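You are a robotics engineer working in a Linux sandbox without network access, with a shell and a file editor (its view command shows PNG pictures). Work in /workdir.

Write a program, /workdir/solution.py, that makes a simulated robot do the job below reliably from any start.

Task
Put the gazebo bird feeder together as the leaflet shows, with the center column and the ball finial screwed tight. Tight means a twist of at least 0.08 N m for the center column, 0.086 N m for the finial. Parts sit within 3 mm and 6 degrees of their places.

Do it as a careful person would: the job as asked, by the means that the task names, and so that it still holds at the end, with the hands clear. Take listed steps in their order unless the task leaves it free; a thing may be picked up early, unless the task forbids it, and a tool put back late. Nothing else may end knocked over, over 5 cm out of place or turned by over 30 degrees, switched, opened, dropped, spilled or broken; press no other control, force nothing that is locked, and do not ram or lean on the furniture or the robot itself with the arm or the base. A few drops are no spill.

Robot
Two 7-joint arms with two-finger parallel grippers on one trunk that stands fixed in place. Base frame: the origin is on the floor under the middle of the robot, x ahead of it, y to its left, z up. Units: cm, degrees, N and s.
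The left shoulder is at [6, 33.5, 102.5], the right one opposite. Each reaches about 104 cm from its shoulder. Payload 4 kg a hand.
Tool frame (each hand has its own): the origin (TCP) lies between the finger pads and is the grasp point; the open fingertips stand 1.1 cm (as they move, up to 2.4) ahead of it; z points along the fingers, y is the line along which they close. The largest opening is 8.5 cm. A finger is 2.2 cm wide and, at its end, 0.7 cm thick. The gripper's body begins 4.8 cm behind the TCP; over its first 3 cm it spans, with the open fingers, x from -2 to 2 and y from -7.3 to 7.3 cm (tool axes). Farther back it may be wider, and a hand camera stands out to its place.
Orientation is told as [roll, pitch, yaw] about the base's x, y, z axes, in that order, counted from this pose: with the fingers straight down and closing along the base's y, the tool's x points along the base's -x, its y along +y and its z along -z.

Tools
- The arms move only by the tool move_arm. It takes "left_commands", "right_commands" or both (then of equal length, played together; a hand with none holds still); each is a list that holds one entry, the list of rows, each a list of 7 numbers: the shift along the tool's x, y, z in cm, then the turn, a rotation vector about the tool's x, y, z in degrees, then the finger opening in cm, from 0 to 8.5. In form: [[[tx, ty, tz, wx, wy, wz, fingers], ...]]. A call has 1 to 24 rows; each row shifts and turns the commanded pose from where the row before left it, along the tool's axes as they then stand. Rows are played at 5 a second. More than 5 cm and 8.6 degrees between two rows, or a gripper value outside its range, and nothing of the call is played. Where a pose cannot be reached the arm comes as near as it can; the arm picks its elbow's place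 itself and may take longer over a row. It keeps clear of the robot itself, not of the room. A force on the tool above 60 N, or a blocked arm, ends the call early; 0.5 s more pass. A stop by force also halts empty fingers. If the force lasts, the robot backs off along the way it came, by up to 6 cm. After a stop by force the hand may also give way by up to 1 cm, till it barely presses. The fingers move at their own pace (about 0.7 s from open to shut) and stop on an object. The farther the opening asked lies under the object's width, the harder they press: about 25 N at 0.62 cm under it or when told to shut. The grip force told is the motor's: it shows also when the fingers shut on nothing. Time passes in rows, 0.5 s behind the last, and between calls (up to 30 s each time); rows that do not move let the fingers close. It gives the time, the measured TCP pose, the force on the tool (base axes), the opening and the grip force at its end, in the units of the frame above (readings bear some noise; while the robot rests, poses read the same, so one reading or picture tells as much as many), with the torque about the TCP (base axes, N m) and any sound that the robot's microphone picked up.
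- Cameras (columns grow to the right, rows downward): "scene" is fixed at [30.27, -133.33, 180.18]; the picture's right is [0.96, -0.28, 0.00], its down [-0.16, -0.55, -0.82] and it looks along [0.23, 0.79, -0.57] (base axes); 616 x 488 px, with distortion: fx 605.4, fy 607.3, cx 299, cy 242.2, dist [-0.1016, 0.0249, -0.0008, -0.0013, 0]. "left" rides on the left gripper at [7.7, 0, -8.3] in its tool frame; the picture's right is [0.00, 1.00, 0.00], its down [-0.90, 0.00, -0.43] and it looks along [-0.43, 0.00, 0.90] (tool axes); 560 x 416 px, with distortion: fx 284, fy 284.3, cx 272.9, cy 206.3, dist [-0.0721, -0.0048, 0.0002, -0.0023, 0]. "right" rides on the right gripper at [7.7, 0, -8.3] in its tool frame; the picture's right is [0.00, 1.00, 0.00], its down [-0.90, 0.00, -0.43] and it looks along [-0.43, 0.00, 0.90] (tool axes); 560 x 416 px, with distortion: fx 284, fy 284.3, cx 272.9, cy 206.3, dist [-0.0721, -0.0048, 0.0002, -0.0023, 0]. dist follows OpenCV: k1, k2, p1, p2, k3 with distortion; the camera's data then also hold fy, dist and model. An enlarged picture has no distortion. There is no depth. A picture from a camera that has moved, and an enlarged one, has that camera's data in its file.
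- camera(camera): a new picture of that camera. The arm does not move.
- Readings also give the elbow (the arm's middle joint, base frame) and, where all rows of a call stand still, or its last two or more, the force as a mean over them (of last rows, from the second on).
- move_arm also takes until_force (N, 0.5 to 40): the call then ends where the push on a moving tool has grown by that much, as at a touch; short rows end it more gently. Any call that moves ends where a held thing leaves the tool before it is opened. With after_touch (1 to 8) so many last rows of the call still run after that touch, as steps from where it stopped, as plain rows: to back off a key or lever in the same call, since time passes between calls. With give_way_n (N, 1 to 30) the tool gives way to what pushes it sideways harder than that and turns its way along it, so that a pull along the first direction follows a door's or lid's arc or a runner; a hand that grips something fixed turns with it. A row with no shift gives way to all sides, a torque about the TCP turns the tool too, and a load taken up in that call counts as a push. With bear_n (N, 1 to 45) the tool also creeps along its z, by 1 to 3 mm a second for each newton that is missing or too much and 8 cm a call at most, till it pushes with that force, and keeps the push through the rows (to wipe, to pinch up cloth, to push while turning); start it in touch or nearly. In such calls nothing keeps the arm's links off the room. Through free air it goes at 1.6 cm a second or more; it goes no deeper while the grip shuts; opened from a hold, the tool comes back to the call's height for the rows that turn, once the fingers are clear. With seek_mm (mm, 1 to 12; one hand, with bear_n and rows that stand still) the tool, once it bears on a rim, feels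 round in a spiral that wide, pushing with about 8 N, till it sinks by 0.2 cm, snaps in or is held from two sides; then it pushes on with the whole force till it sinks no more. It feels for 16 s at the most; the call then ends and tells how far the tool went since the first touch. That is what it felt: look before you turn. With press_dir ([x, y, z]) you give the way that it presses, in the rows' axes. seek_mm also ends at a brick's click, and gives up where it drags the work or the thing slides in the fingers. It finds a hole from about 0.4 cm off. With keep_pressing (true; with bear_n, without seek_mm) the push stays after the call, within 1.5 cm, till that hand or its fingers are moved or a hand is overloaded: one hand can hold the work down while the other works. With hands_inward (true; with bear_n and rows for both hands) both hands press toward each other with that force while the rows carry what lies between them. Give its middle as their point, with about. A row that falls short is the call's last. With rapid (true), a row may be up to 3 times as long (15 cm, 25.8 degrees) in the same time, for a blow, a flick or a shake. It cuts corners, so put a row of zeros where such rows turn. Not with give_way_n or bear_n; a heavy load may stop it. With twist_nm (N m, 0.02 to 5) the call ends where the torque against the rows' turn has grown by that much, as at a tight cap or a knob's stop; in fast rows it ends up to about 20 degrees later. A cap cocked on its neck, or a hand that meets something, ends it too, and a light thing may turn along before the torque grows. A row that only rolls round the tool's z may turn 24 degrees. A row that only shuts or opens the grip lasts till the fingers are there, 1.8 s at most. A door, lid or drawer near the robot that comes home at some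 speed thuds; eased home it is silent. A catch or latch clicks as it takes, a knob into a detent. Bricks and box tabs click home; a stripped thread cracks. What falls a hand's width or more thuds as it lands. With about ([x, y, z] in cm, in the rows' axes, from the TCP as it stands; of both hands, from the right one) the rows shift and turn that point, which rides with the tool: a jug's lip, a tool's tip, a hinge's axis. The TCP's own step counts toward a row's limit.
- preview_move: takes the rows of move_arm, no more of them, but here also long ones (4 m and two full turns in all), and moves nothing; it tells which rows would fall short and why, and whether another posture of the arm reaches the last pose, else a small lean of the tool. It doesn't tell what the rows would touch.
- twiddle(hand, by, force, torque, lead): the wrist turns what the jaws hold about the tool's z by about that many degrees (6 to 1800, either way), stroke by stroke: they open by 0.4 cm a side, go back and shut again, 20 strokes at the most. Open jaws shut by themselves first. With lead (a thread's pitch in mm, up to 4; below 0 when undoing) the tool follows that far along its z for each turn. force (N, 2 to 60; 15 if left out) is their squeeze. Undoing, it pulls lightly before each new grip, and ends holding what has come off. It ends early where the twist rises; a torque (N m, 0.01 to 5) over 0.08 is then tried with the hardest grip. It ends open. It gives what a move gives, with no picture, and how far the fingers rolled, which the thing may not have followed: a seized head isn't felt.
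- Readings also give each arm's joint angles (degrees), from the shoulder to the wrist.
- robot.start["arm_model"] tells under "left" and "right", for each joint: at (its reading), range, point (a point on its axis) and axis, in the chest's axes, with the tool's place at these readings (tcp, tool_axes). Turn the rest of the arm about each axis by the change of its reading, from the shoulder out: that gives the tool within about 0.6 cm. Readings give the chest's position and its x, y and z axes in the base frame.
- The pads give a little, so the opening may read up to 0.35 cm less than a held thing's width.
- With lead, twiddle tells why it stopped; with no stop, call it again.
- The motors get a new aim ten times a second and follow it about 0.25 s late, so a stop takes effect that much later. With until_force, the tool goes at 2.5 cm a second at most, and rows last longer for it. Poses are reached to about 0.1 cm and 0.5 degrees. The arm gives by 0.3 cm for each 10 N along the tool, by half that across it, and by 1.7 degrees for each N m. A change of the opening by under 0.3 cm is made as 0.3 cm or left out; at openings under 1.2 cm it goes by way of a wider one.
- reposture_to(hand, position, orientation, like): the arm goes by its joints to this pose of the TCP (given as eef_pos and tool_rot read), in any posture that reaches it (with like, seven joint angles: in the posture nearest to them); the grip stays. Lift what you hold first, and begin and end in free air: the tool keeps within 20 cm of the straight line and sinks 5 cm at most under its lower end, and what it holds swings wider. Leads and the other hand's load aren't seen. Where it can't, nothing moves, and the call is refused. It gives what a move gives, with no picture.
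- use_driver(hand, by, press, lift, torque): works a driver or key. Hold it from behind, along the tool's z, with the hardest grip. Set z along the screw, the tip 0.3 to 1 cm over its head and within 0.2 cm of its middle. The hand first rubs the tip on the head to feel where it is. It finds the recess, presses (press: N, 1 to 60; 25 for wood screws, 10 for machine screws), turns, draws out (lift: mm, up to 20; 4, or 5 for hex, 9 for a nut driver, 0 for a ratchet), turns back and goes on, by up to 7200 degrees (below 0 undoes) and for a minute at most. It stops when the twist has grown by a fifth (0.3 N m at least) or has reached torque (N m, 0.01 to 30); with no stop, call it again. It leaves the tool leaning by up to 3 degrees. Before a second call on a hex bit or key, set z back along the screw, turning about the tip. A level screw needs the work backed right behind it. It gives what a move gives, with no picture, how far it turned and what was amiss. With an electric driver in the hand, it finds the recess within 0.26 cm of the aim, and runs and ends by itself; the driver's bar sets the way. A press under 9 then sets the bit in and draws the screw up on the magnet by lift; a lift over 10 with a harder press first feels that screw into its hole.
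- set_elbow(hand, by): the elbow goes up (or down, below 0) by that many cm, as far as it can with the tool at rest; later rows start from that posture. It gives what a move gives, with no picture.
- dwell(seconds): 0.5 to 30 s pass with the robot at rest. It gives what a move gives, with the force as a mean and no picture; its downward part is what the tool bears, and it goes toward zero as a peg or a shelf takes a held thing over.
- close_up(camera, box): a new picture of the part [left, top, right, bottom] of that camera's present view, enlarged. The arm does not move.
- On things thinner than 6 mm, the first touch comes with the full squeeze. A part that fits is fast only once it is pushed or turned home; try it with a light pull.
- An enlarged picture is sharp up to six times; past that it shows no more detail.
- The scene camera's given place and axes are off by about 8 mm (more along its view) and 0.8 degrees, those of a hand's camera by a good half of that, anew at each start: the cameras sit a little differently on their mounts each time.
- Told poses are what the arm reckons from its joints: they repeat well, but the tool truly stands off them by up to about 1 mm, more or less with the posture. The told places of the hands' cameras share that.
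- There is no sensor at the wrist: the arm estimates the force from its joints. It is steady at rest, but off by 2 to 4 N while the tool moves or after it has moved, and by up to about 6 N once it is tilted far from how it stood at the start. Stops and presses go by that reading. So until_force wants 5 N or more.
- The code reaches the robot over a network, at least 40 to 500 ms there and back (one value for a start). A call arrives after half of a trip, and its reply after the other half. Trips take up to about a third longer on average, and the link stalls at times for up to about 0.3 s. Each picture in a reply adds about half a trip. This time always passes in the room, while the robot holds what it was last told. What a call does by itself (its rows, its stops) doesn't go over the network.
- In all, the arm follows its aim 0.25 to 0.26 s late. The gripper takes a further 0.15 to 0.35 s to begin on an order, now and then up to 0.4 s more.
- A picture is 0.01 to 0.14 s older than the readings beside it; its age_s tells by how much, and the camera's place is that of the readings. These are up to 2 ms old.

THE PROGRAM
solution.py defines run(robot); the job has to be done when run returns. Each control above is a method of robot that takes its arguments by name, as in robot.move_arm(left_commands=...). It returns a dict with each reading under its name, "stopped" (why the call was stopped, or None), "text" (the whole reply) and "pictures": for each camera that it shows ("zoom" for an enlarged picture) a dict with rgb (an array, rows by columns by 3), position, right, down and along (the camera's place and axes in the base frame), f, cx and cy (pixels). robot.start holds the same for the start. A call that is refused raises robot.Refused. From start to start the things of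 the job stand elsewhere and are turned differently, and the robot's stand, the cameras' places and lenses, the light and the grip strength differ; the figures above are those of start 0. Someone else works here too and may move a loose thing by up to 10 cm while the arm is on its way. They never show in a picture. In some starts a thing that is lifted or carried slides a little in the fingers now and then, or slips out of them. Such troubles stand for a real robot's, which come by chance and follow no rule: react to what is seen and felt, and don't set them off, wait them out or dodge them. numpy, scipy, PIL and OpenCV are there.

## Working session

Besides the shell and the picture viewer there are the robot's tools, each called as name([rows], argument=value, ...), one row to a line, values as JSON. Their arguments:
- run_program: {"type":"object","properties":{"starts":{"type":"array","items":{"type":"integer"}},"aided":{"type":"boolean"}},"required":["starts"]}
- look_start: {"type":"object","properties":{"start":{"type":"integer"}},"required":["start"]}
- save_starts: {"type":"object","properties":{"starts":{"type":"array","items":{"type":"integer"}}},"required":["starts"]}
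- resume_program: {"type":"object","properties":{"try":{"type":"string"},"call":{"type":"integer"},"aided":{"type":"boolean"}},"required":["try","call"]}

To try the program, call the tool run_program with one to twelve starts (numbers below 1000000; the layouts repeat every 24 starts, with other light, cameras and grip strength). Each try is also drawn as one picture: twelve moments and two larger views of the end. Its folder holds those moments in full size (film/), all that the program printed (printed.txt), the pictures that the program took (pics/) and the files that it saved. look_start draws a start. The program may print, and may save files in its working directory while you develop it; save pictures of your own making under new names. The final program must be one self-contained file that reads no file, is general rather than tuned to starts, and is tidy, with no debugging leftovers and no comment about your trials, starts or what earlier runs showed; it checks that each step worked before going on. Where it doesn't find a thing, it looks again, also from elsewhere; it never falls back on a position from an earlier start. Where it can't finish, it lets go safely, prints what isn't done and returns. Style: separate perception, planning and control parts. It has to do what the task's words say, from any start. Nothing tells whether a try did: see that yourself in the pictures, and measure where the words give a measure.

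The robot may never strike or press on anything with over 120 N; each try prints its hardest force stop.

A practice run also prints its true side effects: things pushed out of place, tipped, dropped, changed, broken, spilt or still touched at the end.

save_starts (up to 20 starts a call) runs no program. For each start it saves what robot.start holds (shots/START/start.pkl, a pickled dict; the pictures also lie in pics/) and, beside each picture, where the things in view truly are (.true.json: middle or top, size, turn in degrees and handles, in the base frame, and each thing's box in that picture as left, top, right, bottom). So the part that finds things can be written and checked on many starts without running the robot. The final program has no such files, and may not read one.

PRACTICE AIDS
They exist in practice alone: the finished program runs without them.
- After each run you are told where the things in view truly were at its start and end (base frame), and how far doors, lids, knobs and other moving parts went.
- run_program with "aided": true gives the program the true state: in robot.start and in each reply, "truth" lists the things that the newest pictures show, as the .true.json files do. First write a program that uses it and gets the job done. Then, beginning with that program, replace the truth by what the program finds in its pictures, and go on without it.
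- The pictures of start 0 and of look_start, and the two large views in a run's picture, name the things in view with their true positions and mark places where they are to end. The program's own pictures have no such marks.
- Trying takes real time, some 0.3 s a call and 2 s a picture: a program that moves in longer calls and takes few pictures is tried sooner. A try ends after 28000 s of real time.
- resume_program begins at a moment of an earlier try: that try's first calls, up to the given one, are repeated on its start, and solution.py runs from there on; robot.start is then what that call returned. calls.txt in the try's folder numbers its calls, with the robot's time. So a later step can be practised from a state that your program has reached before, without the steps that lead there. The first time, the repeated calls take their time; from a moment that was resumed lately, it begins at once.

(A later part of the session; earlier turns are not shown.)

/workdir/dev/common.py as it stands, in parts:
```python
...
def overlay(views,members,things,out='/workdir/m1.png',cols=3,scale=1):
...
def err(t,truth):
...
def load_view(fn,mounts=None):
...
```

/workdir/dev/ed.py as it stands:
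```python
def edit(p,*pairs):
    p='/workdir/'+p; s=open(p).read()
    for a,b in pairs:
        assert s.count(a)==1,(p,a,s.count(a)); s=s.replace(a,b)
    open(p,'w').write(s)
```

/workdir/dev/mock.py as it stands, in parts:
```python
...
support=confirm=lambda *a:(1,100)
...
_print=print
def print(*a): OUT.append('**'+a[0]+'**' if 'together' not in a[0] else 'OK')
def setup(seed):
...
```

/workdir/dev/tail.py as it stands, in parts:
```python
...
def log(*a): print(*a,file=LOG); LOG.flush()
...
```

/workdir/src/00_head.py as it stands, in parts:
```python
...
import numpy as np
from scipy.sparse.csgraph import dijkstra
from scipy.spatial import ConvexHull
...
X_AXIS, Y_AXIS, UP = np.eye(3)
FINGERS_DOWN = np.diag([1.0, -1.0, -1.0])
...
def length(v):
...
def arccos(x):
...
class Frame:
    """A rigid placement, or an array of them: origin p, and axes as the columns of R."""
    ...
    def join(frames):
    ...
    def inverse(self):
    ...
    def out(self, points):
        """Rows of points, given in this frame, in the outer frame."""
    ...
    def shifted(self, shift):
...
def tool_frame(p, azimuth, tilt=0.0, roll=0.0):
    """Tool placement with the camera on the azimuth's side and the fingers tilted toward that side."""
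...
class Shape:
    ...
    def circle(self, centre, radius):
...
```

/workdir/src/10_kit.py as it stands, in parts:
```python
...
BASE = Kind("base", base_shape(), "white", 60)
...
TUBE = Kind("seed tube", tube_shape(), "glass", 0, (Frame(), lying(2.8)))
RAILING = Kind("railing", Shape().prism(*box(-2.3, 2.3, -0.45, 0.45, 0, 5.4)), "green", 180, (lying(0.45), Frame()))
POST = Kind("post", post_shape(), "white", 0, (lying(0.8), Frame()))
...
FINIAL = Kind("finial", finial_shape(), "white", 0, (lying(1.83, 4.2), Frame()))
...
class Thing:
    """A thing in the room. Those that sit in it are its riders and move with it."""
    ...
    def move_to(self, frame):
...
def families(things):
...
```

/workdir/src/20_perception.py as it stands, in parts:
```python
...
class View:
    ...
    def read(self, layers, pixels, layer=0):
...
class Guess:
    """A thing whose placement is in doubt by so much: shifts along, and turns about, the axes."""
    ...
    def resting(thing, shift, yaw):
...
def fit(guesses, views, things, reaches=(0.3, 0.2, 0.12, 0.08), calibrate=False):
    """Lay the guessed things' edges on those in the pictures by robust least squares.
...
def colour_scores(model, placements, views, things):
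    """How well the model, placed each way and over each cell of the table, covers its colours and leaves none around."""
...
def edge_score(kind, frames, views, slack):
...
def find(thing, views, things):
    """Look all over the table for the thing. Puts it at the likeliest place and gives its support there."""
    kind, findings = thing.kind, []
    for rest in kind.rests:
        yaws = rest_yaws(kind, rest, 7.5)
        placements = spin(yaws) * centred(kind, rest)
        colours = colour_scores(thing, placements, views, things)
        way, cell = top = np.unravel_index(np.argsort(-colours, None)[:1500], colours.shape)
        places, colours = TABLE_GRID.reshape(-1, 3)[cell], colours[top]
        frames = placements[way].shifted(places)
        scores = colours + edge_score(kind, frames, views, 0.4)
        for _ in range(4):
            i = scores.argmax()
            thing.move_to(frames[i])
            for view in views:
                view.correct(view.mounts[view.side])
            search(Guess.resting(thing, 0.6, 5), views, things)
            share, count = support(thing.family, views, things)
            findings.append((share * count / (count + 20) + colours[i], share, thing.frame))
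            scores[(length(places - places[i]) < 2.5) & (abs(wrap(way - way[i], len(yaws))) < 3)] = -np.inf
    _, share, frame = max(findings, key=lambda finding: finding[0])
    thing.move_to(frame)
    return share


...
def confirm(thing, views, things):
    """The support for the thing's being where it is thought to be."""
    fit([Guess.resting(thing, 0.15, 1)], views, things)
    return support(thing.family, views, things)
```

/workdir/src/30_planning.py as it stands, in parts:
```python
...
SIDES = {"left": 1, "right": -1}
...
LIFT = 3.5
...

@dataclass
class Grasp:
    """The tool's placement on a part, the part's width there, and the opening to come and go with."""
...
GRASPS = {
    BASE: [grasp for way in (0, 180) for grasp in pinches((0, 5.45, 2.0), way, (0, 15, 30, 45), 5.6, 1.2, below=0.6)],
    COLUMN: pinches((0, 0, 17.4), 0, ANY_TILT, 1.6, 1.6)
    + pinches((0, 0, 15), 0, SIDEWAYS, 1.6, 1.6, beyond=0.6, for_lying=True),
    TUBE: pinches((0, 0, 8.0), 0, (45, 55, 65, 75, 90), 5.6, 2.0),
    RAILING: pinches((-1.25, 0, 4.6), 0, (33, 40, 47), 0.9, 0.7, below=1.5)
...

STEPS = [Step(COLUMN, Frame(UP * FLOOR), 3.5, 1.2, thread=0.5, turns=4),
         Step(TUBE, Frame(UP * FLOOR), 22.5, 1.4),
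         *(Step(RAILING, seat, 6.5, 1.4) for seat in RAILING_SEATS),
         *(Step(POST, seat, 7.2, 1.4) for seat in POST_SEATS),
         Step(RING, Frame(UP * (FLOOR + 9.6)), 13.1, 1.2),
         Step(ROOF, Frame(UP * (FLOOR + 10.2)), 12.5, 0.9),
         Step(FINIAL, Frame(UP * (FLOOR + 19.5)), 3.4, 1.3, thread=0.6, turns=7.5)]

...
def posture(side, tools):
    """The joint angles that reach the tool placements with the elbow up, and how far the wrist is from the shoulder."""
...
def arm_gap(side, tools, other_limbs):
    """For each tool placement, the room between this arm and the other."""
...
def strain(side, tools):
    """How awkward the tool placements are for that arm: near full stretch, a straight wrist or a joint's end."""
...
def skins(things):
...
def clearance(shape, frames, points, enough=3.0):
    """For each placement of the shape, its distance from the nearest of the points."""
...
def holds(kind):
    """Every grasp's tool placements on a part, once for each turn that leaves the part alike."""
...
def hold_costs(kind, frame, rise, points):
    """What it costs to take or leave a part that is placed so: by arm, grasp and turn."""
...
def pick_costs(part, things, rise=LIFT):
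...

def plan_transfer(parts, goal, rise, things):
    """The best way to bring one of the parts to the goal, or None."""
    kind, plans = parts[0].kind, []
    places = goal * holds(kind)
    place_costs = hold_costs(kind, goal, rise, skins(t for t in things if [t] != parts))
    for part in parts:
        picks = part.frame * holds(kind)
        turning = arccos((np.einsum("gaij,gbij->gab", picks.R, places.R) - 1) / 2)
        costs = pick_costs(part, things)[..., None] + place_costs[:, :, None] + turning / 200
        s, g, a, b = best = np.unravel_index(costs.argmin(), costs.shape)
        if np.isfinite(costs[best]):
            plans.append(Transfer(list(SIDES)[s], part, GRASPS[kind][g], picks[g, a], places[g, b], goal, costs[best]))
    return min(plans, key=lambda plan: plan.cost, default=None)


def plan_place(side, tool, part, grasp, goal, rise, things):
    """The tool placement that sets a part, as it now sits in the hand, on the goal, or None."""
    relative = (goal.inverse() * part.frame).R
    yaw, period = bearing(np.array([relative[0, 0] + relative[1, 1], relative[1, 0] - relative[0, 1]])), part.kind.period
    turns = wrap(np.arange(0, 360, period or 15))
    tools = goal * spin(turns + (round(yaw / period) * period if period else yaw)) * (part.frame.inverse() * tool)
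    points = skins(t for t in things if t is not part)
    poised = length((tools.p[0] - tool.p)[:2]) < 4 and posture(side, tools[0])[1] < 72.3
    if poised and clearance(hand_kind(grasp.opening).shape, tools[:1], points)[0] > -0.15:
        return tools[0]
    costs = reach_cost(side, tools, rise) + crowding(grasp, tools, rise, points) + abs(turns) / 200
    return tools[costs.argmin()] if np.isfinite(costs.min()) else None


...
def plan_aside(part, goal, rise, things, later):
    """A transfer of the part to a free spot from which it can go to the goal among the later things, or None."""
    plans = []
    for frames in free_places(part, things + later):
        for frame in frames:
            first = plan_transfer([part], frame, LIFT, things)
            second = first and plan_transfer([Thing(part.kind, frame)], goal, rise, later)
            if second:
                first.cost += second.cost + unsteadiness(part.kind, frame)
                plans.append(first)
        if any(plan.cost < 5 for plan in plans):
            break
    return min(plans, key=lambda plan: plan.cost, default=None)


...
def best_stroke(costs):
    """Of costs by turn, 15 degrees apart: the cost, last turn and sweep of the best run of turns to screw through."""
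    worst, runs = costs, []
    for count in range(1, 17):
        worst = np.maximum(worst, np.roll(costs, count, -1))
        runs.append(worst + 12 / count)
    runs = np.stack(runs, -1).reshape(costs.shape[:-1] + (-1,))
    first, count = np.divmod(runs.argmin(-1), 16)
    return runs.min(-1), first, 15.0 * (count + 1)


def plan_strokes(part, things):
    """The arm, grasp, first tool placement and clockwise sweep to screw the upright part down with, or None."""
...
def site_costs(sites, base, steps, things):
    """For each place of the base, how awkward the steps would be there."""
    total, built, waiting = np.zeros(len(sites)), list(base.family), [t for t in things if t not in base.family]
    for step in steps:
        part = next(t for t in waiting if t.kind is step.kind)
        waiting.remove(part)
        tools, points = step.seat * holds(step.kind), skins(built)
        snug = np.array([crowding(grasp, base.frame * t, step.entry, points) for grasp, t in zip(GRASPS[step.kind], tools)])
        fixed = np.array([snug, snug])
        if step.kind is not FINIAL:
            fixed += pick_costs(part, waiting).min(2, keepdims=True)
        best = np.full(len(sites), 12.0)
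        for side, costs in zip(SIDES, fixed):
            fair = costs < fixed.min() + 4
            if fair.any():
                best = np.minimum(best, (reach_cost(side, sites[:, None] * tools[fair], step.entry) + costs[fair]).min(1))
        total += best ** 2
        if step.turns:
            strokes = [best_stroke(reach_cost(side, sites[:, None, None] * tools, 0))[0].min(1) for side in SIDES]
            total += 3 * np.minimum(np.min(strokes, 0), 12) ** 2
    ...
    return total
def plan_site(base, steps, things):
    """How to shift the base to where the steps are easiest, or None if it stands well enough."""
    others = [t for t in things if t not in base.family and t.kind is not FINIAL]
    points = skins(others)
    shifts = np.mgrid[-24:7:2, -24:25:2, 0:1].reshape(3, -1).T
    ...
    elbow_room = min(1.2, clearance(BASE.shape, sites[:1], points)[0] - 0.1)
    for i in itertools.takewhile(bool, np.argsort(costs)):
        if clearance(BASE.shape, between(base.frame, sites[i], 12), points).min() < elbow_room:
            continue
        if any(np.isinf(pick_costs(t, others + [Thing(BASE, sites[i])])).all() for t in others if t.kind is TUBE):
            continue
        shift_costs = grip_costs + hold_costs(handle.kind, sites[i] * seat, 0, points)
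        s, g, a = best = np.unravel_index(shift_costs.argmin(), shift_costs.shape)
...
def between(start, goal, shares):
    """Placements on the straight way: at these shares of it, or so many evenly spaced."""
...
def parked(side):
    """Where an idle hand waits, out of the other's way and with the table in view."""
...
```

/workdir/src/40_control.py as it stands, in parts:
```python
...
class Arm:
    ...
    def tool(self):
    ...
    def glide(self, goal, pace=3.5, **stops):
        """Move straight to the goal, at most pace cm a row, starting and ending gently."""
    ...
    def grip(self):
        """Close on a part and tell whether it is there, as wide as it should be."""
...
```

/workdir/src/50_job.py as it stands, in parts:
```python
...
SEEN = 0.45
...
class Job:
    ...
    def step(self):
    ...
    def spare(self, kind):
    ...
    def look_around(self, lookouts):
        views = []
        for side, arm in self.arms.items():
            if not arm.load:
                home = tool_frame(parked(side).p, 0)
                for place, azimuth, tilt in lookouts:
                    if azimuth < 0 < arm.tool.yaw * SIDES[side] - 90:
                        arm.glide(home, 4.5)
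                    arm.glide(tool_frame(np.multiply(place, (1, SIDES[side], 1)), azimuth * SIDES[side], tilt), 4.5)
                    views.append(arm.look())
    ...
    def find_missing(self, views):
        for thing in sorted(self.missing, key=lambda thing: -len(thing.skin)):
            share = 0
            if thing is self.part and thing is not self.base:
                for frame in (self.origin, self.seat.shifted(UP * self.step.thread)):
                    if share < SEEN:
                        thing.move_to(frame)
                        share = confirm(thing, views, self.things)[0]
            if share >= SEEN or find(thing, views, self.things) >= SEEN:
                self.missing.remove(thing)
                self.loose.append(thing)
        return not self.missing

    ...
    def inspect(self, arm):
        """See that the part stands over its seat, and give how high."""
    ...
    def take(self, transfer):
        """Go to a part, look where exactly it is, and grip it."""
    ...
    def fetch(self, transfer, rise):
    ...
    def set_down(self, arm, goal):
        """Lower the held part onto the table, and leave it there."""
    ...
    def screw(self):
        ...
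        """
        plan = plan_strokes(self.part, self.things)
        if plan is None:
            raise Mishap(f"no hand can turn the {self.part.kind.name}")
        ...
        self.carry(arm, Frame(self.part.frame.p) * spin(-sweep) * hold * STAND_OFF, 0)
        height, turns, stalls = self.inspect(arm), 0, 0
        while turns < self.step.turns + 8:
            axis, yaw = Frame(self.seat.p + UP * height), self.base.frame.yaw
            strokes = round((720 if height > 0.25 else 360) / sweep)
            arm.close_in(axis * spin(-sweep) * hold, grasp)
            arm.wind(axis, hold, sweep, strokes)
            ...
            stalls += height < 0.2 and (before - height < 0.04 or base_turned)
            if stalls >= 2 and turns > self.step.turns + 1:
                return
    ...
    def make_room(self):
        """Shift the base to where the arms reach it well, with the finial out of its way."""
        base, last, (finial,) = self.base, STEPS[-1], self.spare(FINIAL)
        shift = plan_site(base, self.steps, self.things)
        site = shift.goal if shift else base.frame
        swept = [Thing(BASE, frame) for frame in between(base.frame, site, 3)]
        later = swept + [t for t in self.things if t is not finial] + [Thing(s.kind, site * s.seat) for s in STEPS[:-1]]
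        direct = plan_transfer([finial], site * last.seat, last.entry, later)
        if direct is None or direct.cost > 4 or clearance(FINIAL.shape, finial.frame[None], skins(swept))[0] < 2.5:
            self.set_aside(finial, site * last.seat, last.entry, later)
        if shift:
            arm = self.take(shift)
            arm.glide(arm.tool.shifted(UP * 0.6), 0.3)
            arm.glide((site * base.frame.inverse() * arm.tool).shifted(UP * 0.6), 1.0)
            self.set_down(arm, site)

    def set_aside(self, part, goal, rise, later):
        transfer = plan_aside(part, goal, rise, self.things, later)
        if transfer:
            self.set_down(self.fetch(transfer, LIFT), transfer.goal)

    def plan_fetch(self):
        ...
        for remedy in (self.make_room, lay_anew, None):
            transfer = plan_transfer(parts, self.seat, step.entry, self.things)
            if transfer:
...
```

```bash
cd /workdir && python3 - <<'EOF'
exec(open('dev/ed.py').read())
edit('src/30_planning.py',
('''    """Of costs by turn, 15 degrees apart: the cost, last turn and sweep of the best run of turns to screw through."""
    worst, runs = costs, []
    for count in range(1, 17):''','''    """Of costs by turn, 15 degrees apart: the cost, first turn and sweep of the best run of turns to screw through.

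    A quarter turn is best: what crept along the pads in one stroke is brought back to the middle by the next grip.
    """
    worst, runs = costs, []
    for count in range(1, 7):'''),
('runs.append(worst + 12 / count)','runs.append(worst + 30 / count - 5)'),
('np.divmod(runs.argmin(-1), 16)','np.divmod(runs.argmin(-1), 6)'),
('thread=0.5, turns=4)','thread=0.5, turns=3.5)'),
('thread=0.6, turns=7.5)','thread=0.6, turns=6.5)'))
edit('src/50_job.py',
('''        plan = plan_strokes(self.part, self.things)
''','''        step, plan = self.step, plan_strokes(self.part, self.things)
'''),
('''        height, turns, stalls = self.inspect(arm), 0, 0
        while turns < self.step.turns + 8:
            axis, yaw = Frame(self.seat.p + UP * height), self.base.frame.yaw
            strokes = round((720 if height > 0.25 else 360) / sweep)
''','''        height, turns, due, stalls = self.inspect(arm), 0, 0, 0
        while turns < step.turns + 8:
            axis, yaw, far = Frame(self.seat.p + UP * height), self.base.frame.yaw, height > 0.25
            if far or not turns:
                due = turns + step.turns * height / step.thread + 1
            strokes = round((720 if far else 360) / sweep)
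'''),
('if stalls >= 2 and turns > self.step.turns + 1:','if stalls >= 2 and turns >= due:'),
('''        views = []
        for side, arm in self.arms.items():
            if not arm.load:
                home = tool_frame(parked(side).p, 0)
                for place, azimuth, tilt in lookouts:
''','''        views, lowest = [], self.seat.out(self.step.kind.shape.corners)[:, 2].max() + 5
        for side, arm in self.arms.items():
            if not arm.load:
                home = tool_frame(parked(side).p, 0)
                for (x, y, z), azimuth, tilt in lookouts:
'''),
('tool_frame(np.multiply(place, (1, SIDES[side], 1)), azimuth','tool_frame((x, y * SIDES[side], max(z, lowest)), azimuth'),
('''            share = 0
            if thing is self.part and thing is not self.base:
                for frame in (self.origin, self.seat.shifted(UP * self.step.thread)):
                    if share < SEEN:
                        thing.move_to(frame)
                        share = confirm(thing, views, self.things)[0]
            if share >= SEEN or find(thing, views, self.things) >= SEEN:
                self.missing.remove(thing)
                self.loose.append(thing)
''','''            share, last_seen = 0, thing.frame
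            if thing is self.part and thing is not self.base:
                for frame in (self.origin, self.seat.shifted(UP * self.step.thread), self.seat):
                    if share < SEEN:
                        thing.move_to(frame)
                        share = confirm(thing, views, self.things)[0]
            if share >= SEEN or find(thing, views, self.things) >= SEEN:
                self.missing.remove(thing)
                self.loose.append(thing)
            else:
                thing.move_to(last_seen)
'''))
edit('src/20_perception.py',
('''    """Look all over the table for the thing. Puts it at the likeliest place and gives its support there."""
    kind, findings = thing.kind, []
''','''    """Look all over the table for the thing. Puts it at the likeliest place and gives its support there."""
    kind, findings = thing.kind, []
    widest = max(thing.family, key=lambda member: length(member.kind.shape.corners[:, :2]).max())
    seat = thing.frame.inverse() * widest.frame
'''),
('colour_scores(thing, placements, views, things)\n','colour_scores(widest, placements * seat, views, things)\n'),
('edge_score(kind, frames, views, 0.4)','edge_score(widest.kind, frames * seat, views, 0.4)'))
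EOF
cat > /tmp/fb.py <<'EOF'
exec(open('/workdir/dev/common.py').read())
for run,n0 in (('021_start7',693),('021_start8',None)):
    if n0 is None:
        n0=[int(l.split()[-1]) for l in open(f'/workdir/runs/{run}/log.txt') if 'MISHAP a stroke' in l][0]
    fs=[f for f in sorted(glob.glob(f'/workdir/runs/{run}/v*.pkl')) if int(f[-8:-4])>n0][:6]
    V=[load_view(f) for f in fs]; W=V[0][1]; views=[v for v,_ in V]
    for v in views: v.mounts=views[0].mounts
    base=next(t for t in W if t.kind is BASE); fin=next(t for t in W if t.kind is FINIAL); others=[t for t in W if t.kind not in(BASE,FINIAL)]
    print(base.frame.p,fin.frame.p); t0=time.time()
    s=find(base,views,families(others)); print(run,s,base.frame.p,base.frame.yaw,err(base,sum([v.data['truth'] for v in views],[])),time.time()-t0)
    for h in (0.6,0.3,0):
        fin.move_to((base.frame*STEPS[-1].seat).shifted(UP*h)); print(h,confirm(fin,views,families(others+[base])),fin.frame.p)
overlay(views,base.family+[fin],families(W))
EOF
python3 /tmp/fb.py
```

```text
[65.63  8.57 74.09] [65.63  8.54 94.76]
021_start7 0.6997767857142857 [66.75  6.18 74.02] 34.429096207070415 [-0.05  0.08 -0.57] 2.521268844604492
0.6 (np.float64(0.4279475982532751), 229) [66.66  6.05 95.3 ]
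0.3 (np.float64(0.5121951219512195), 246) [66.71  6.14 94.95]
0 (np.float64(0.7379679144385026), 187) [66.78  6.14 94.7 ]
[63.27  9.64 74.16] [63.26  9.7  94.84]
021_start8 0.6942574257425742 [63.54  7.52 74.08] 35.864161283229784 [ 0.04  0.02 -0.14] 2.309149980545044
0.6 (np.float64(0.5294117647058824), 255) [63.5   7.51 95.3 ]
0.3 (np.float64(0.6742424242424242), 264) [63.51  7.49 94.99]
0 (np.float64(0.6884422110552764), 199) [63.53  7.47 94.79]
```

```bash
cd /workdir && python3 - <<'EOF'
exec(open('dev/ed.py').read())
edit('src/50_job.py',
('''                for frame in (self.origin, self.seat.shifted(UP * self.step.thread), self.seat):
                    if share < SEEN:
                        thing.move_to(frame)
                        share = confirm(thing, views, self.things)[0]
''','''                share = best_of(thing, (self.origin, self.seat, self.seat.shifted(UP * self.step.thread)), views, self.things)
'''))
edit('src/20_perception.py',
('''    fit([Guess.resting(thing, 0.15, 1)], views, things)
    return support(thing.family, views, things)
''','''    fit([Guess.resting(thing, 0.15, 1)], views, things)
    return support(thing.family, views, things)


def best_of(thing, frames, views, things):
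    """Put the thing at the one of these places that the pictures bear out best, and give its support there."""
    findings = []
    for frame in frames:
        thing.move_to(frame)
        share, count = confirm(thing, views, things)
        findings.append((share * count / (count + 5), thing.frame))
    share, frame = max(findings, key=lambda finding: finding[0])
    thing.move_to(frame)
    return share
'''))
EOF
cat > /tmp/m23.py <<'EOF'
__name__='x'
exec(open('/workdir/dev/mock.py').read())
print=_print
def plan_view(j,out='/workdir/m1.png'):
    im=np.full((600,1000,3),255,np.uint8)
    for t in j.things:
        for p in t.skin: cv2.circle(im,(int(500-p[1]*7),int(600-(p[0]-30)*7)),1,(255,0,0) if t.kind is FINIAL else (0,0,0),-1)
    Image.fromarray(im).save(out)
j=setup(int(sys.argv[1])); plan_view(j)
for t in j.loose: print(t.kind.name,t.frame.p,t.frame.yaw,t.frame.z)
f=j.spare(FINIAL)[0]
c=pick_costs(f,j.things); print(c.min(2))
EOF
python3 /tmp/m23.py 23
```

```text
base [71.49  3.18 74.  ] -124.79561231954855 [0. 0. 1.]
eave ring [ 81.74 -30.94  74.  ] 78.48670935086496 [0. 0. 1.]
roof [81.37 39.75 74.  ] 149.4798950306561 [0. 0. 1.]
railing rack [ 57.8  -19.32  74.  ] -91.99468869989144 [0. 0. 1.]
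post rack [57.02 26.93 74.  ] -88.22689594933182 [0. 0. 1.]
seed tube [ 80.31 -13.04  74.  ] -135.10512371954323 [0. 0. 1.]
finial [59.85  9.51 75.83] -21.38294991814694 [-0.36 -0.93 -0.07]
[[inf inf inf inf inf inf inf inf inf inf inf inf inf inf inf inf inf inf inf inf]
 [inf inf inf inf inf inf inf inf inf inf inf inf inf inf inf inf inf inf inf inf]]
```

View /workdir/m1.png

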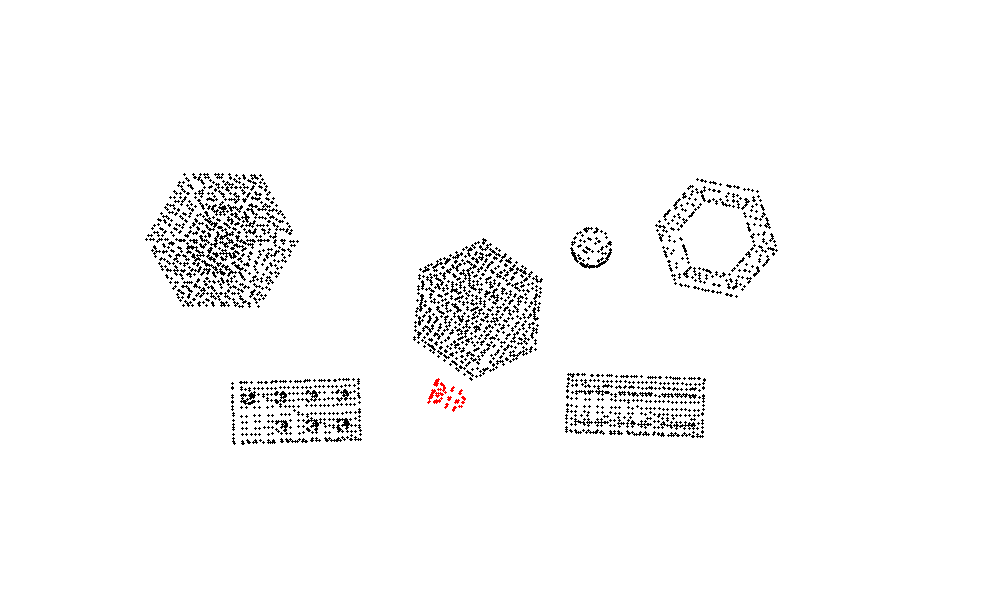

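```bash
cd /workdir && python3 - <<'EOF'
exec(open('dev/ed.py').read())
edit('src/30_planning.py',
('''        part = next(t for t in waiting if t.kind is step.kind)
        waiting.remove(part)
        tools, points''','''        tools, points'''),
('''        if step.kind is not FINIAL:
            fixed += pick_costs(part, waiting).min(2, keepdims=True)
''','''        if step.kind is not FINIAL:
            part = next(t for t in waiting if t.kind is step.kind)
            waiting.remove(part)
            fixed += pick_costs(part, waiting).min(2, keepdims=True)
'''),
('''    """How to shift the base to where the steps are easiest, or None if it stands well enough."""
    others = [t for t in things if t not in base.family and t.kind is not FINIAL]
''','''    """How to shift the base to where the steps are easiest and it hems no part in, or None if it stands well enough."""
    others = [t for t in things if t not in base.family]
'''),
('''    for i in itertools.takewhile(bool, np.argsort(costs)):
        if clearance(BASE.shape, between(base.frame, sites[i], 12), points).min() < elbow_room:
            continue
        if any(np.isinf(pick_costs(t, others + [Thing(BASE, sites[i])])).all() for t in others if t.kind is TUBE):
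            continue
''','''    wanted = [kind for kind in {steps[0].kind, TUBE, FINIAL} if at_hand(kind, others)]
    open_sites = (i for i in np.argsort(costs)
                  if clearance(BASE.shape, between(base.frame, sites[i], 12), points).min() > elbow_room)
    for i in itertools.islice(open_sites, 120):
        shifted = [Thing(t.kind, sites[i] * base.frame.inverse() * t.frame) for t in base.family]
        if not all(at_hand(kind, others + shifted) for kind in wanted):
            continue
        if i == 0:
            break
'''),
('''@dataclass
class Transfer:''','''def at_hand(kind, things):
    return any(np.isfinite(pick_costs(thing, things)).any() for thing in things if thing.kind is kind)


@dataclass
class Transfer:'''))
edit('src/50_job.py',
('''        base, last, (finial,) = self.base, STEPS[-1], self.spare(FINIAL)
        shift = plan_site(base, self.steps, self.things)
        site = shift.goal if shift else base.frame
        swept = [Thing(BASE, frame) for frame in between(base.frame, site, 3)]
        later = swept + [t for t in self.things if t is not finial] + [Thing(s.kind, site * s.seat) for s in STEPS[:-1]]
        direct = plan_transfer([finial], site * last.seat, last.entry, later)
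        if direct is None or direct.cost > 4 or clearance(FINIAL.shape, finial.frame[None], skins(swept))[0] < 2.5:
            self.set_aside(finial, site * last.seat, last.entry, later)
        if shift:
            arm = self.take(shift)
            arm.glide(arm.tool.shifted(UP * 0.6), 0.3)
            arm.glide((site * base.frame.inverse() * arm.tool).shifted(UP * 0.6), 1.0)
            self.set_down(arm, site)

    def set_aside(self, part, goal, rise, later):
        transfer = plan_aside(part, goal, rise, self.things, later)
        if transfer:
            self.set_down(self.fetch(transfer, LIFT), transfer.goal)
''','''        shift = plan_site(self.base, self.steps, [t for t in self.things if t.kind is not FINIAL])
        cleared = self.clear_site(shift.goal if shift else self.base.frame)
        if not cleared:
            shift = plan_site(self.base, self.steps, self.things)
        if shift:
            arm = self.take(shift)
            arm.glide(arm.tool.shifted(UP * 0.6), 0.3)
            arm.glide((shift.goal * self.base.frame.inverse() * arm.tool).shifted(UP * 0.6), 1.0)
            self.set_down(arm, shift.goal)
            if not cleared:
                self.clear_site(shift.goal)

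    def clear_site(self, site):
        """Set the finial aside if the base would meet it on the way to the site, or hem it in. Tells if all is clear."""
        last, (finial,) = STEPS[-1], self.spare(FINIAL)
        swept = [Thing(BASE, frame) for frame in between(self.base.frame, site, 3)]
        later = swept + [t for t in self.things if t is not finial and t not in self.base.family] \\
            + [Thing(step.kind, site * step.seat) for step in STEPS[:-1]]
        direct = clearance(FINIAL.shape, finial.frame[None], skins(swept))[0] > 2.5 \\
            and plan_transfer([finial], site * last.seat, last.entry, later)
        if direct and direct.cost < 4:
            return True
        return self.set_aside(finial, site * last.seat, last.entry, later) or bool(direct)

    def set_aside(self, part, goal, rise, later):
        transfer = plan_aside(part, goal, rise, self.things, later)
        if transfer:
            self.set_down(self.fetch(transfer, LIFT), transfer.goal)
        return bool(transfer)
'''))
EOF
cat > /tmp/mr.py <<'EOF'
__name__='x'
exec(open('/workdir/dev/mock.py').read())
_pr=plan_route
def plan_route(side,start,goal,bodies,things,ol):
    r=_pr(side,start,goal,bodies,things,ol)
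    if r is None:
        e=Frame.join([start,goal]); pts=skins(things)
        def ang(f):
            a,r,p=Rotation.from_matrix(f.R@FINGERS_DOWN).as_euler('ZXY',degrees=True); return f'{a:.0f}/{-p:.1f}/{r:.1f}'
        _print('NOWAY',side,JOB.step.kind.name,len(bodies),start.p,ang(start),goal.p,ang(goal),'strain',strain(side,e),'q',posture(side,e)[0][:,4:].round().tolist(),posture(side,e)[1],'room',[clearance(s,e*f,pts) for s,f in bodies],arm_gap(side,e,ol))
    return r
for seed in map(int,sys.argv[1:]):
    j=setup(seed); t0=time.time(); b=j.base.frame.p[:2].round()
    j.run(); _print(seed,b,j.base.frame.p[:2].round(),' '.join(OUT),f'{time.time()-t0:.0f}s',flush=True)
EOF
(python3 /tmp/mr.py 23 7 20 24 > /tmp/a.txt 2>&1 & python3 /tmp/mr.py 28 34 38 41 > /tmp/b.txt 2>&1; wait); cat /tmp/a.txt /tmp/b.txt
```

```text
23 [71.  3.] [70. -1.]   [aside] bas-l0 [aside] fin-l5 col-l0 sw90 tub-r1 rai-l2 rai-r3 rai-l4 rai-l3 rai-r2 rai-r4 pos-r2 pos-r1 pos-l3 pos-l1 pos-l1 pos-l1 rin-r2 roo-l1 fin-l1 sw90 OK 63s
7 [79.  3.] [63.  1.]   [aside] fin-l4 bas-l0 col-l0 sw90 tub-r1 rai-l4 rai-r3 rai-r3 rai-l3 rai-r3 rai-r4 pos-l1 pos-l0 pos-l0 pos-l1 pos-r1 pos-l0 rin-r1 roo-l1 fin-r1 sw90 OK 51s
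20 [71. -3.] [60. -5.]   [aside] fin-r5 bas-r0 col-l0 sw90 tub-r1 rai-r2 rai-r3 rai-l5 rai-r3 rai-r3 rai-r8 pos-l1 pos-l0 pos-r2 pos-r1 pos-l2 pos-l0 rin-r1 roo-l1 fin-r0 sw90 OK 53s
24 [75. -2.] [64.  0.]   [aside] fin-r4 bas-r0 col-l0 sw90 tub-r1 rai-r2 rai-l7 rai-l5 rai-r3 [ROOM] [aside] rai-r9 rai-l2 rai-r3 pos-r2 pos-r1 pos-r3 pos-l1 pos-l1 pos-l0 rin-r2 roo-l1 fin-r1 sw90 OK 62s
28 [79.  6.] [71. 12.]   [aside] fin-l6 bas-l0 col-l0 sw90 tub-r1 rai-l4 rai-r5 rai-l5 rai-r3 rai-r3 rai-r5 pos-r4 pos-l1 pos-l1 pos-l0 pos-l1 pos-l1 rin-r2 roo-l1 fin-l1 sw90 OK 59s
34 [74. -9.] [66. -8.]   [aside] fin-r5 bas-r0 col-l0 sw90 tub-r1 rai-r2 rai-l10 rai-r3 rai-r2 [ROOM] [aside] rai-r10 rai-l5 rai-r3 pos-r2 pos-r1 pos-r2 pos-l1 pos-r1 pos-l0 rin-r2 roo-l1 fin-l1 sw90 OK 53s
38 [75.  3.] [64.  2.]   [aside] fin-l5 bas-l0 col-l0 sw90 tub-r1 rai-r2 rai-r5 rai-l3 rai-r2 rai-r3 [ROOM] [aside] rai-r8 rai-l2 pos-r2 pos-l1 pos-l1 pos-l0 pos-l0 pos-l1 rin-r1 roo-l1 fin-l1 sw90 OK 77s
41 [72. 17.] [64. 11.]   [aside] fin-r5 bas-l0 col-l0 sw90 tub-r1 rai-l4 rai-r3 rai-l7 rai-l5 rai-r2 rai-r3 pos-l1 pos-l2 pos-l2 pos-l0 pos-l0 pos-l0 rin-r2 roo-l1 fin-r1 sw90 OK 50s
```

```bash
cd /workdir && cat > /tmp/m24.py <<'EOF'
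__name__='x'
exec(open('/workdir/dev/mock.py').read())
IMS=[]
def plan_view(j):
    im=np.full((420,700,3),255,np.uint8)
    for t in j.things+[Thing(j.step.kind,j.seat)]:
        for p in t.skin: cv2.circle(im,(int(350-p[1]*6),int(420-(p[0]-35)*6)),1,(255,0,0) if t not in j.things else (0,160,0) if t.kind is RAILING else (0,0,255) if t.kind is POST else (150,150,150),-1)
    IMS.append(im)
_sc=site_costs
def site_costs(sites,base,steps,things):
    c=_sc(sites,base,steps,things); o=np.argsort(c)[:4]
    _print(len(steps),len(sites),'now',base.frame.p,base.frame.yaw.round(),c[0].round(),[(sites.p[i,:2].round().tolist(),round(float(sites[i].yaw)),round(c[i])) for i in o])
    if len(steps)<17:
        plan_view(JOB); st=steps[0]
        pc=hold_costs(st.kind,JOB.seat,st.entry,skins(things)); _print('place',pc.min(2)[:,:6])
        for p in JOB.spare(st.kind): _print('pick',pick_costs(p,JOB.things).min(2)[:,:6].ravel())
        raise KeyError
    return c
for seed in (24,34,38):
    j=setup(seed)
    try: j.run()
    except KeyError: pass
Image.fromarray(np.hstack(IMS)).save('/workdir/m1.png')
EOF
(timeout 500 python3 /tmp/mr.py 50 51 52 53 54 55 > /tmp/a.txt 2>&1 &) ; python3 /tmp/m24.py
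```

```text
17 366 now [74.77 -2.35 74.  ] -157.0 294.0 [([65.0, -0.0], -152, 76), ([63.0, -0.0], -142, 80), ([65.0, -0.0], -142, 85), ([67.0, -0.0], -152, 86)]
11 69 now [64.61 -0.19 74.  ] -141.0 22.0 [([65.0, -0.0], -141, 22), ([65.0, -0.0], -146, 22), ([67.0, -0.0], -146, 22), ([63.0, -0.0], -136, 22)]
place [[2.76 2.9  1.84 1.85 1.51 1.25]
 [ inf  inf  inf  inf  inf  inf]]
pick [ inf  inf  inf  inf  inf  inf 1.28 1.24 1.7  0.92 2.31 0.6 ]
pick [ inf  inf  inf  inf  inf  inf 0.6  0.71 1.15 0.82 1.75 0.71]
17 330 now [73.79 -9.38 74.  ] 174.0 390.0 [([66.0, -7.0], -171, 231), ([68.0, -9.0], -171, 237), ([66.0, -5.0], -171, 240), ([68.0, -7.0], -171, 242)]
17 347 now [75.45  2.98 74.  ] -24.0 348.0 [([63.0, 1.0], -29, 42), ([63.0, 3.0], -19, 43), ([63.0, 3.0], -29, 44), ([63.0, 1.0], -19, 47)]
10 116 now [63.28  1.14 74.  ] -34.0 7.0 [([63.0, 3.0], -29, 6), ([63.0, 1.0], -34, 7), ([63.0, 5.0], -29, 7), ([63.0, 1.0], -29, 7)]
place [[2.57 2.72 1.7  1.85 2.47 2.58]
 [ inf  inf  inf  inf  inf  inf]]
pick [ inf  inf  inf  inf  inf  inf 0.44 0.46 1.07 0.75 1.48 0.71]
```

View /workdir/m1.png

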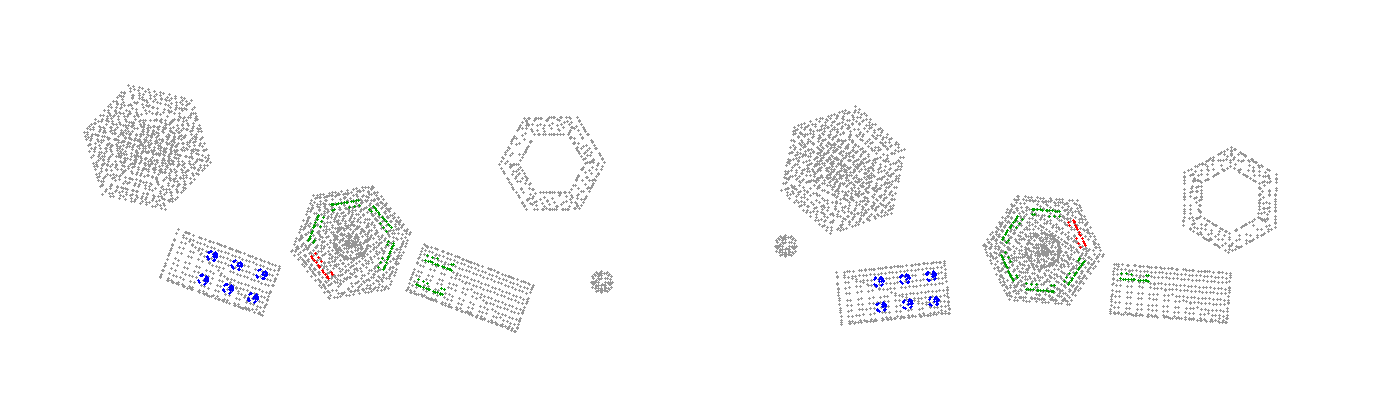

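```bash
cd /workdir && cat /tmp/a.txt; python3 - <<'EOF'
exec(open('dev/ed.py').read())
edit('src/00_head.py',('from scipy.sparse.csgraph','from scipy.optimize import linear_sum_assignment\nfrom scipy.sparse.csgraph'))
s=open('src/30_planning.py').read()
a=s.index('def plan_transfer('); b=s.index('def plan_place(')
s=s[:a]+'''def plan_transfer(parts, goals, rise, things):
    """The best way to bring one of the parts to the first goal that leaves handy parts for the other goals, or None."""
    kind, plans = parts[0].kind, []
    picking = [(part, part.frame * holds(kind), pick_costs(part, things)) for part in parts]
    for goal in goals:
        places, place_costs = goal * holds(kind), hold_costs(kind, goal, rise, skins(t for t in things if [t] != parts))
        for part, picks, costs in picking:
            turning = arccos((np.einsum("gaij,gbij->gab", picks.R, places.R) - 1) / 2)
            costs = costs[..., None] + place_costs[:, :, None] + turning / 200
            s, g, a, b = best = np.unravel_index(costs.argmin(), costs.shape)
            plans.append(Transfer(list(SIDES)[s], part, GRASPS[kind][g], picks[g, a], places[g, b], goal, costs[best]))
    costs = np.reshape([plan.cost for plan in plans], (len(goals), -1))
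    plan = plans[linear_sum_assignment(np.minimum(costs, [[100]] + [[15]] * len(goals[1:])) ** 2)[1][0]]
    return plan if np.isfinite(plan.cost) else None


def plan_step(steps, site, things, parts):
    """The transfer for the first of the steps, with the base at that site, or None."""
    return plan_transfer(parts, [site * step.seat for step in steps if step.kind is steps[0].kind], steps[0].entry, things)


'''+s[b:]
open('src/30_planning.py','w').write(s)
edit('src/30_planning.py',
('plan_transfer([part], frame, LIFT, things)','plan_transfer([part], [frame], LIFT, things)'),
('plan_transfer([Thing(part.kind, frame)], goal, rise, later)','plan_transfer([Thing(part.kind, frame)], [goal], rise, later)'),
('''    wanted = [kind for kind in {steps[0].kind, TUBE, FINIAL} if at_hand(kind, others)]
''','''    singles, next_parts = at_hand((TUBE, FINIAL), others), at_hand((steps[0].kind,), others)
'''),
('''        shifted = [Thing(t.kind, sites[i] * base.frame.inverse() * t.frame) for t in base.family]
        if not all(at_hand(kind, others + shifted) for kind in wanted):
            continue
''','''        later = others + [Thing(t.kind, sites[i] * base.frame.inverse() * t.frame) for t in base.family]
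        if at_hand((TUBE, FINIAL), later) != singles or next_parts and not plan_step(steps[:1], sites[i], later, next_parts):
            continue
'''),
('''def at_hand(kind, things):
    return any(np.isfinite(pick_costs(thing, things)).any() for thing in things if thing.kind is kind)
''','''def at_hand(kinds, things):
    """The things of these kinds that a hand can take."""
    return [thing for thing in things if thing.kind in kinds and np.isfinite(pick_costs(thing, things)).any()]
'''))
edit('src/50_job.py',
('plan_transfer([finial], site * last.seat, last.entry, later)','plan_step([last], site, later, [finial])'),
('plan_transfer(parts, self.seat, step.entry, self.things)','plan_step(self.steps, self.base.frame, self.things, parts)'))
EOF
pkill -f mr.py; (python3 /tmp/mr.py 24 38 56 57 58 > /tmp/a.txt 2>&1 & python3 /tmp/mr.py 34 41 20 59 60 > /tmp/b.txt 2>&1; wait); cat /tmp/a.txt /tmp/b.txt
```

```text
50 [77. 14.] [63.  5.]   [aside] fin-r4 bas-l0 col-l0 sw90 tub-r1 rai-l5 rai-r3 rai-r3 rai-l6 rai-r5 rai-r3 pos-l0 pos-l0 pos-l1 pos-l1 pos-r2 pos-l0 rin-r2 roo-l1 fin-r1 sw90 OK 54s
51 [71. 11.] [66. 19.]   [aside] fin-l4 bas-l0 col-l0 sw90 tub-l2 rai-r3 rai-l4 rai-r4 rai-r2 rai-l5 rai-l4 pos-l3 pos-l2 pos-l1 pos-l0 pos-l0 pos-l1 rin-r1 roo-l1 fin-l1 sw90 OK 36s
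52 [75.  0.] [63.  0.]   [aside] fin-l7 bas-r0 col-l0 sw90 tub-r1 rai-r2 rai-l5 rai-r3 rai-r3 rai-r6 rai-r3 pos-l1 pos-l1 pos-r2 pos-l1 pos-l1 pos-l0 rin-r1 roo-l1 fin-l1 sw90 OK 68s
53 [74. -6.] [ 60. -10.]   [aside] fin-l6 bas-r0 col-l0 sw90 tub-r1 rai-r3 rai-l5 rai-r3 rai-r6 rai-r4 rai-r5 pos-r2 pos-l0 pos-l1 pos-r1 pos-r1 pos-r1 rin-r2 roo-l2 fin-l1 sw90 OK 78s
54 [70. -4.] [67. -4.]   bas-r0 col-l0 sw90 tub-r1 rai-l4 rai-r3 rai-l6 rai-r2 rai-r4 rai-r6 pos-r2 pos-l1 pos-l2 pos-l0 pos-r1 pos-r1 rin-r1 roo-l2 fin-l5 sw90 OK 34s
55 [74.  8.] [65. 17.]   [aside] fin-r5 bas-l0 col-l0 sw90 tub-r1 rai-r2 rai-r3 rai-l3 rai-l2 [ROOM] bas-l0 rai-l4 rai-r4 pos-l1 pos-l0 pos-l1 pos-l2 pos-l2 pos-l0 rin-r2 roo-l1 fin-r1 sw90 OK 52s
24 [75. -2.] [64.  0.]   [aside] fin-r4 bas-r0 col-l0 sw90 tub-r1 rai-r4 rai-l7 rai-l3 rai-r3 rai-l3 rai-r3 pos-l2 pos-r2 pos-r1 pos-l1 pos-l1 pos-l0 rin-r2 roo-l1 fin-r1 sw90 OK 64s
NOWAY right post 2 [53.5  28.1  87.05] 6/45.0/0.0 [69.11 -3.25 91.35] 71/45.0/-0.0 strain [0.2 0. ] q [[53.0, 50.0, -92.0], [-58.0, 47.0, 100.0]] [64.52 57.61] room [array([1.56, 2.82]), array([1.8, 1.8])] [ 2.61 33.35]
38 [75.  3.] [64.  2.]   [aside] fin-l5 bas-l0 col-l0 sw90 tub-r1 rai-r4 rai-r4 rai-l4 rai-l2 rai-r3 rai-l3 pos-r2 **Looking again, as the right hand has no clear way.** pos-l1 pos-l1 pos-l1 pos-l0 pos-l1 rin-r1 roo-l1 fin-l1 sw90 OK 84s
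56 [77. 10.] [62. 13.]   [aside] fin-l3 bas-l0 col-l0 sw90 tub-r1 rai-r3 rai-l4 rai-l4 rai-l7 rai-l5 rai-r4 pos-l0 pos-l1 pos-l2 pos-l1 pos-l0 pos-l0 rin-r1 roo-l1 fin-r1 sw90 OK 46s
57 [78.  5.] [64. 10.]   [aside] fin-l3 bas-l0 col-l0 sw90 tub-r1 rai-r3 rai-r4 rai-l4 rai-l5 rai-r6 rai-l4 pos-l0 pos-l0 pos-l1 pos-r1 pos-l0 pos-l0 rin-r1 roo-l1 fin-r1 sw90 OK 44s
58 [74. -6.] [68.  1.]   [aside] fin-l6 bas-r0 col-l0 sw90 tub-r1 rai-r2 rai-l5 rai-l3 rai-l2 rai-r3 rai-l3 pos-r2 pos-l2 pos-l2 pos-l1 pos-r1 pos-r0 rin-r1 roo-l1 fin-l1 sw90 OK 59s
NOWAY left railing 2 [ 59.31 -27.7   83.72] -104/40.0/0.0 [ 66.87 -13.8   87.32] 28/40.0/0.0 strain [2.86 2.67] q [[-40.0, 68.0, 81.0], [41.0, 76.0, -89.0]] [71.57 71.24] room [array([2.15, 1.63]), array([1.6 , 2.08])] [7.08 2.07]
NOWAY left railing 2 [ 59.31 -27.7   83.72] -104/40.0/0.0 [ 50.  38. 110.] 115/-25.0/0.0 strain [2.86 0.  ] q [[-40.0, 68.0, 81.0], [-25.0, 81.0, -87.0]] [71.57 55.03] room [array([2.15, 3.  ]), array([1.6, 3. ])] [ 7.08 53.  ]
NOWAY left railing 2 [ 59.31 -27.7   83.72] -104/40.0/0.0 [ 50.  38. 110.] 115/-25.0/0.0 strain [2.86 0.  ] q [[-40.0, 68.0, 81.0], [-25.0, 81.0, -87.0]] [71.57 55.03] room [array([2.15, 3.  ]), array([1.6, 3. ])] [ 7.08 53.  ]
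NOWAY left railing 2 [ 59.31 -27.7   83.72] -104/40.0/0.0 [ 50.  38. 110.] 115/-25.0/0.0 strain [2.86 0.  ] q [[-40.0, 68.0, 81.0], [-25.0, 81.0, -87.0]] [71.57 55.03] room [array([2.15, 3.  ]), array([1.6, 3. ])] [ 7.08 53.  ]
NOWAY left railing 2 [ 59.31 -27.7   83.72] -104/40.0/0.0 [ 50.  38. 110.] 115/-25.0/0.0 strain [2.86 0.  ] q [[-40.0, 68.0, 81.0], [-25.0, 81.0, -87.0]] [71.57 55.03] room [array([2.15, 3.  ]), array([1.6, 3. ])] [ 7.08 53.  ]
NOWAY left railing 2 [ 59.31 -27.7   83.72] -104/40.0/0.0 [ 50.  38. 110.] 115/-25.0/0.0 strain [2.86 0.  ] q [[-40.0, 68.0, 81.0], [-25.0, 81.0, -87.0]] [71.57 55.03] room [array([2.15, 3.  ]), array([1.6, 3. ])] [ 7.08 53.  ]
NOWAY left railing 2 [ 59.31 -27.7   83.72] -104/40.0/0.0 [ 50.  38. 110.] 115/-25.0/0.0 strain [2.86 0.  ] q [[-40.0, 68.0, 81.0], [-25.0, 81.0, -87.0]] [71.57 55.03] room [array([2.15, 3.  ]), array([1.6, 3. ])] [ 7.08 53.  ]
NOWAY left railing 2 [ 59.31 -27.7   83.72] -104/40.0/0.0 [ 50.  38. 110.] 115/-25.0/0.0 strain [2.86 0.  ] q [[-40.0, 68.0, 81.0], [-25.0, 81.0, -87.0]] [71.57 55.03] room [array([2.15, 3.  ]), array([1.6, 3. ])] [ 7.08 53.  ]
NOWAY left railing 2 [ 59.31 -27.7   83.72] -104/40.0/0.0 [ 50.  38. 110.] 115/-25.0/0.0 strain [2.86 0.  ] q [[-40.0, 68.0, 81.0], [-25.0, 81.0, -87.0]] [71.57 55.03] room [array([2.15, 3.  ]), array([1.6, 3. ])] [ 7.08 53.  ]
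NOWAY left railing 2 [ 59.31 -27.7   83.72] -104/40.0/0.0 [ 50.  38. 110.] 115/-25.0/0.0 strain [2.86 0.  ] q [[-40.0, 68.0, 81.0], [-25.0, 81.0, -87.0]] [71.57 55.03] room [array([2.15, 3.  ]), array([1.6, 3. ])] [ 7.08 53.  ]
34 [74. -9.] [66. -7.]   [aside] fin-r5 bas-r0 col-l0 sw90 tub-r1 rai-r2 rai-l10 **Looking again, as the left hand has no clear way.** **Looking again, as the left hand has no clear way.** **Looking again, as the left hand has no clear way.** **Looking again, as the left hand has no clear way.** **Looking again, as the left hand has no clear way.** **Looking again, as the left hand has no clear way.** **Stopped, as the left hand has no clear way. Not done: railing, railing, railing, railing, railing, post, post, post, post, post, post, eave ring, roof, finial.** 111s
41 [72. 17.] [64. 11.]   [aside] fin-r5 bas-l0 col-l0 sw90 tub-r1 rai-l4 rai-r3 rai-l5 rai-l5 rai-l3 rai-r3 pos-l1 pos-l2 pos-l2 pos-l0 pos-l0 pos-l0 rin-r2 roo-l1 fin-r1 sw90 OK 55s
20 [71. -3.] [60. -5.]   [aside] fin-r5 bas-r0 col-l0 sw90 tub-r1 rai-r4 rai-r3 rai-l6 rai-r3 rai-r3 rai-l6 pos-l1 pos-l1 pos-r1 pos-r1 pos-l1 pos-l0 rin-r1 roo-l1 fin-r0 sw90 OK 51s
59 [72.  3.] [69.  1.]   [aside] fin-l3 bas-l0 col-l0 sw90 tub-r1 rai-l2 rai-l3 rai-r3 rai-r6 rai-l2 rai-r3 pos-l2 pos-l1 pos-l2 pos-r1 pos-r2 pos-l1 rin-r1 roo-l1 fin-l1 sw90 OK 51s
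60 [68.  2.] [63.  4.]   [aside] fin-r6 bas-l0 col-l0 sw90 tub-r1 rai-l3 rai-l2 rai-r2 rai-l2 rai-r2 rai-r3 pos-r2 pos-r1 pos-l2 pos-l0 pos-l0 pos-l0 rin-r1 roo-l1 fin-r1 sw90 OK 54s
```

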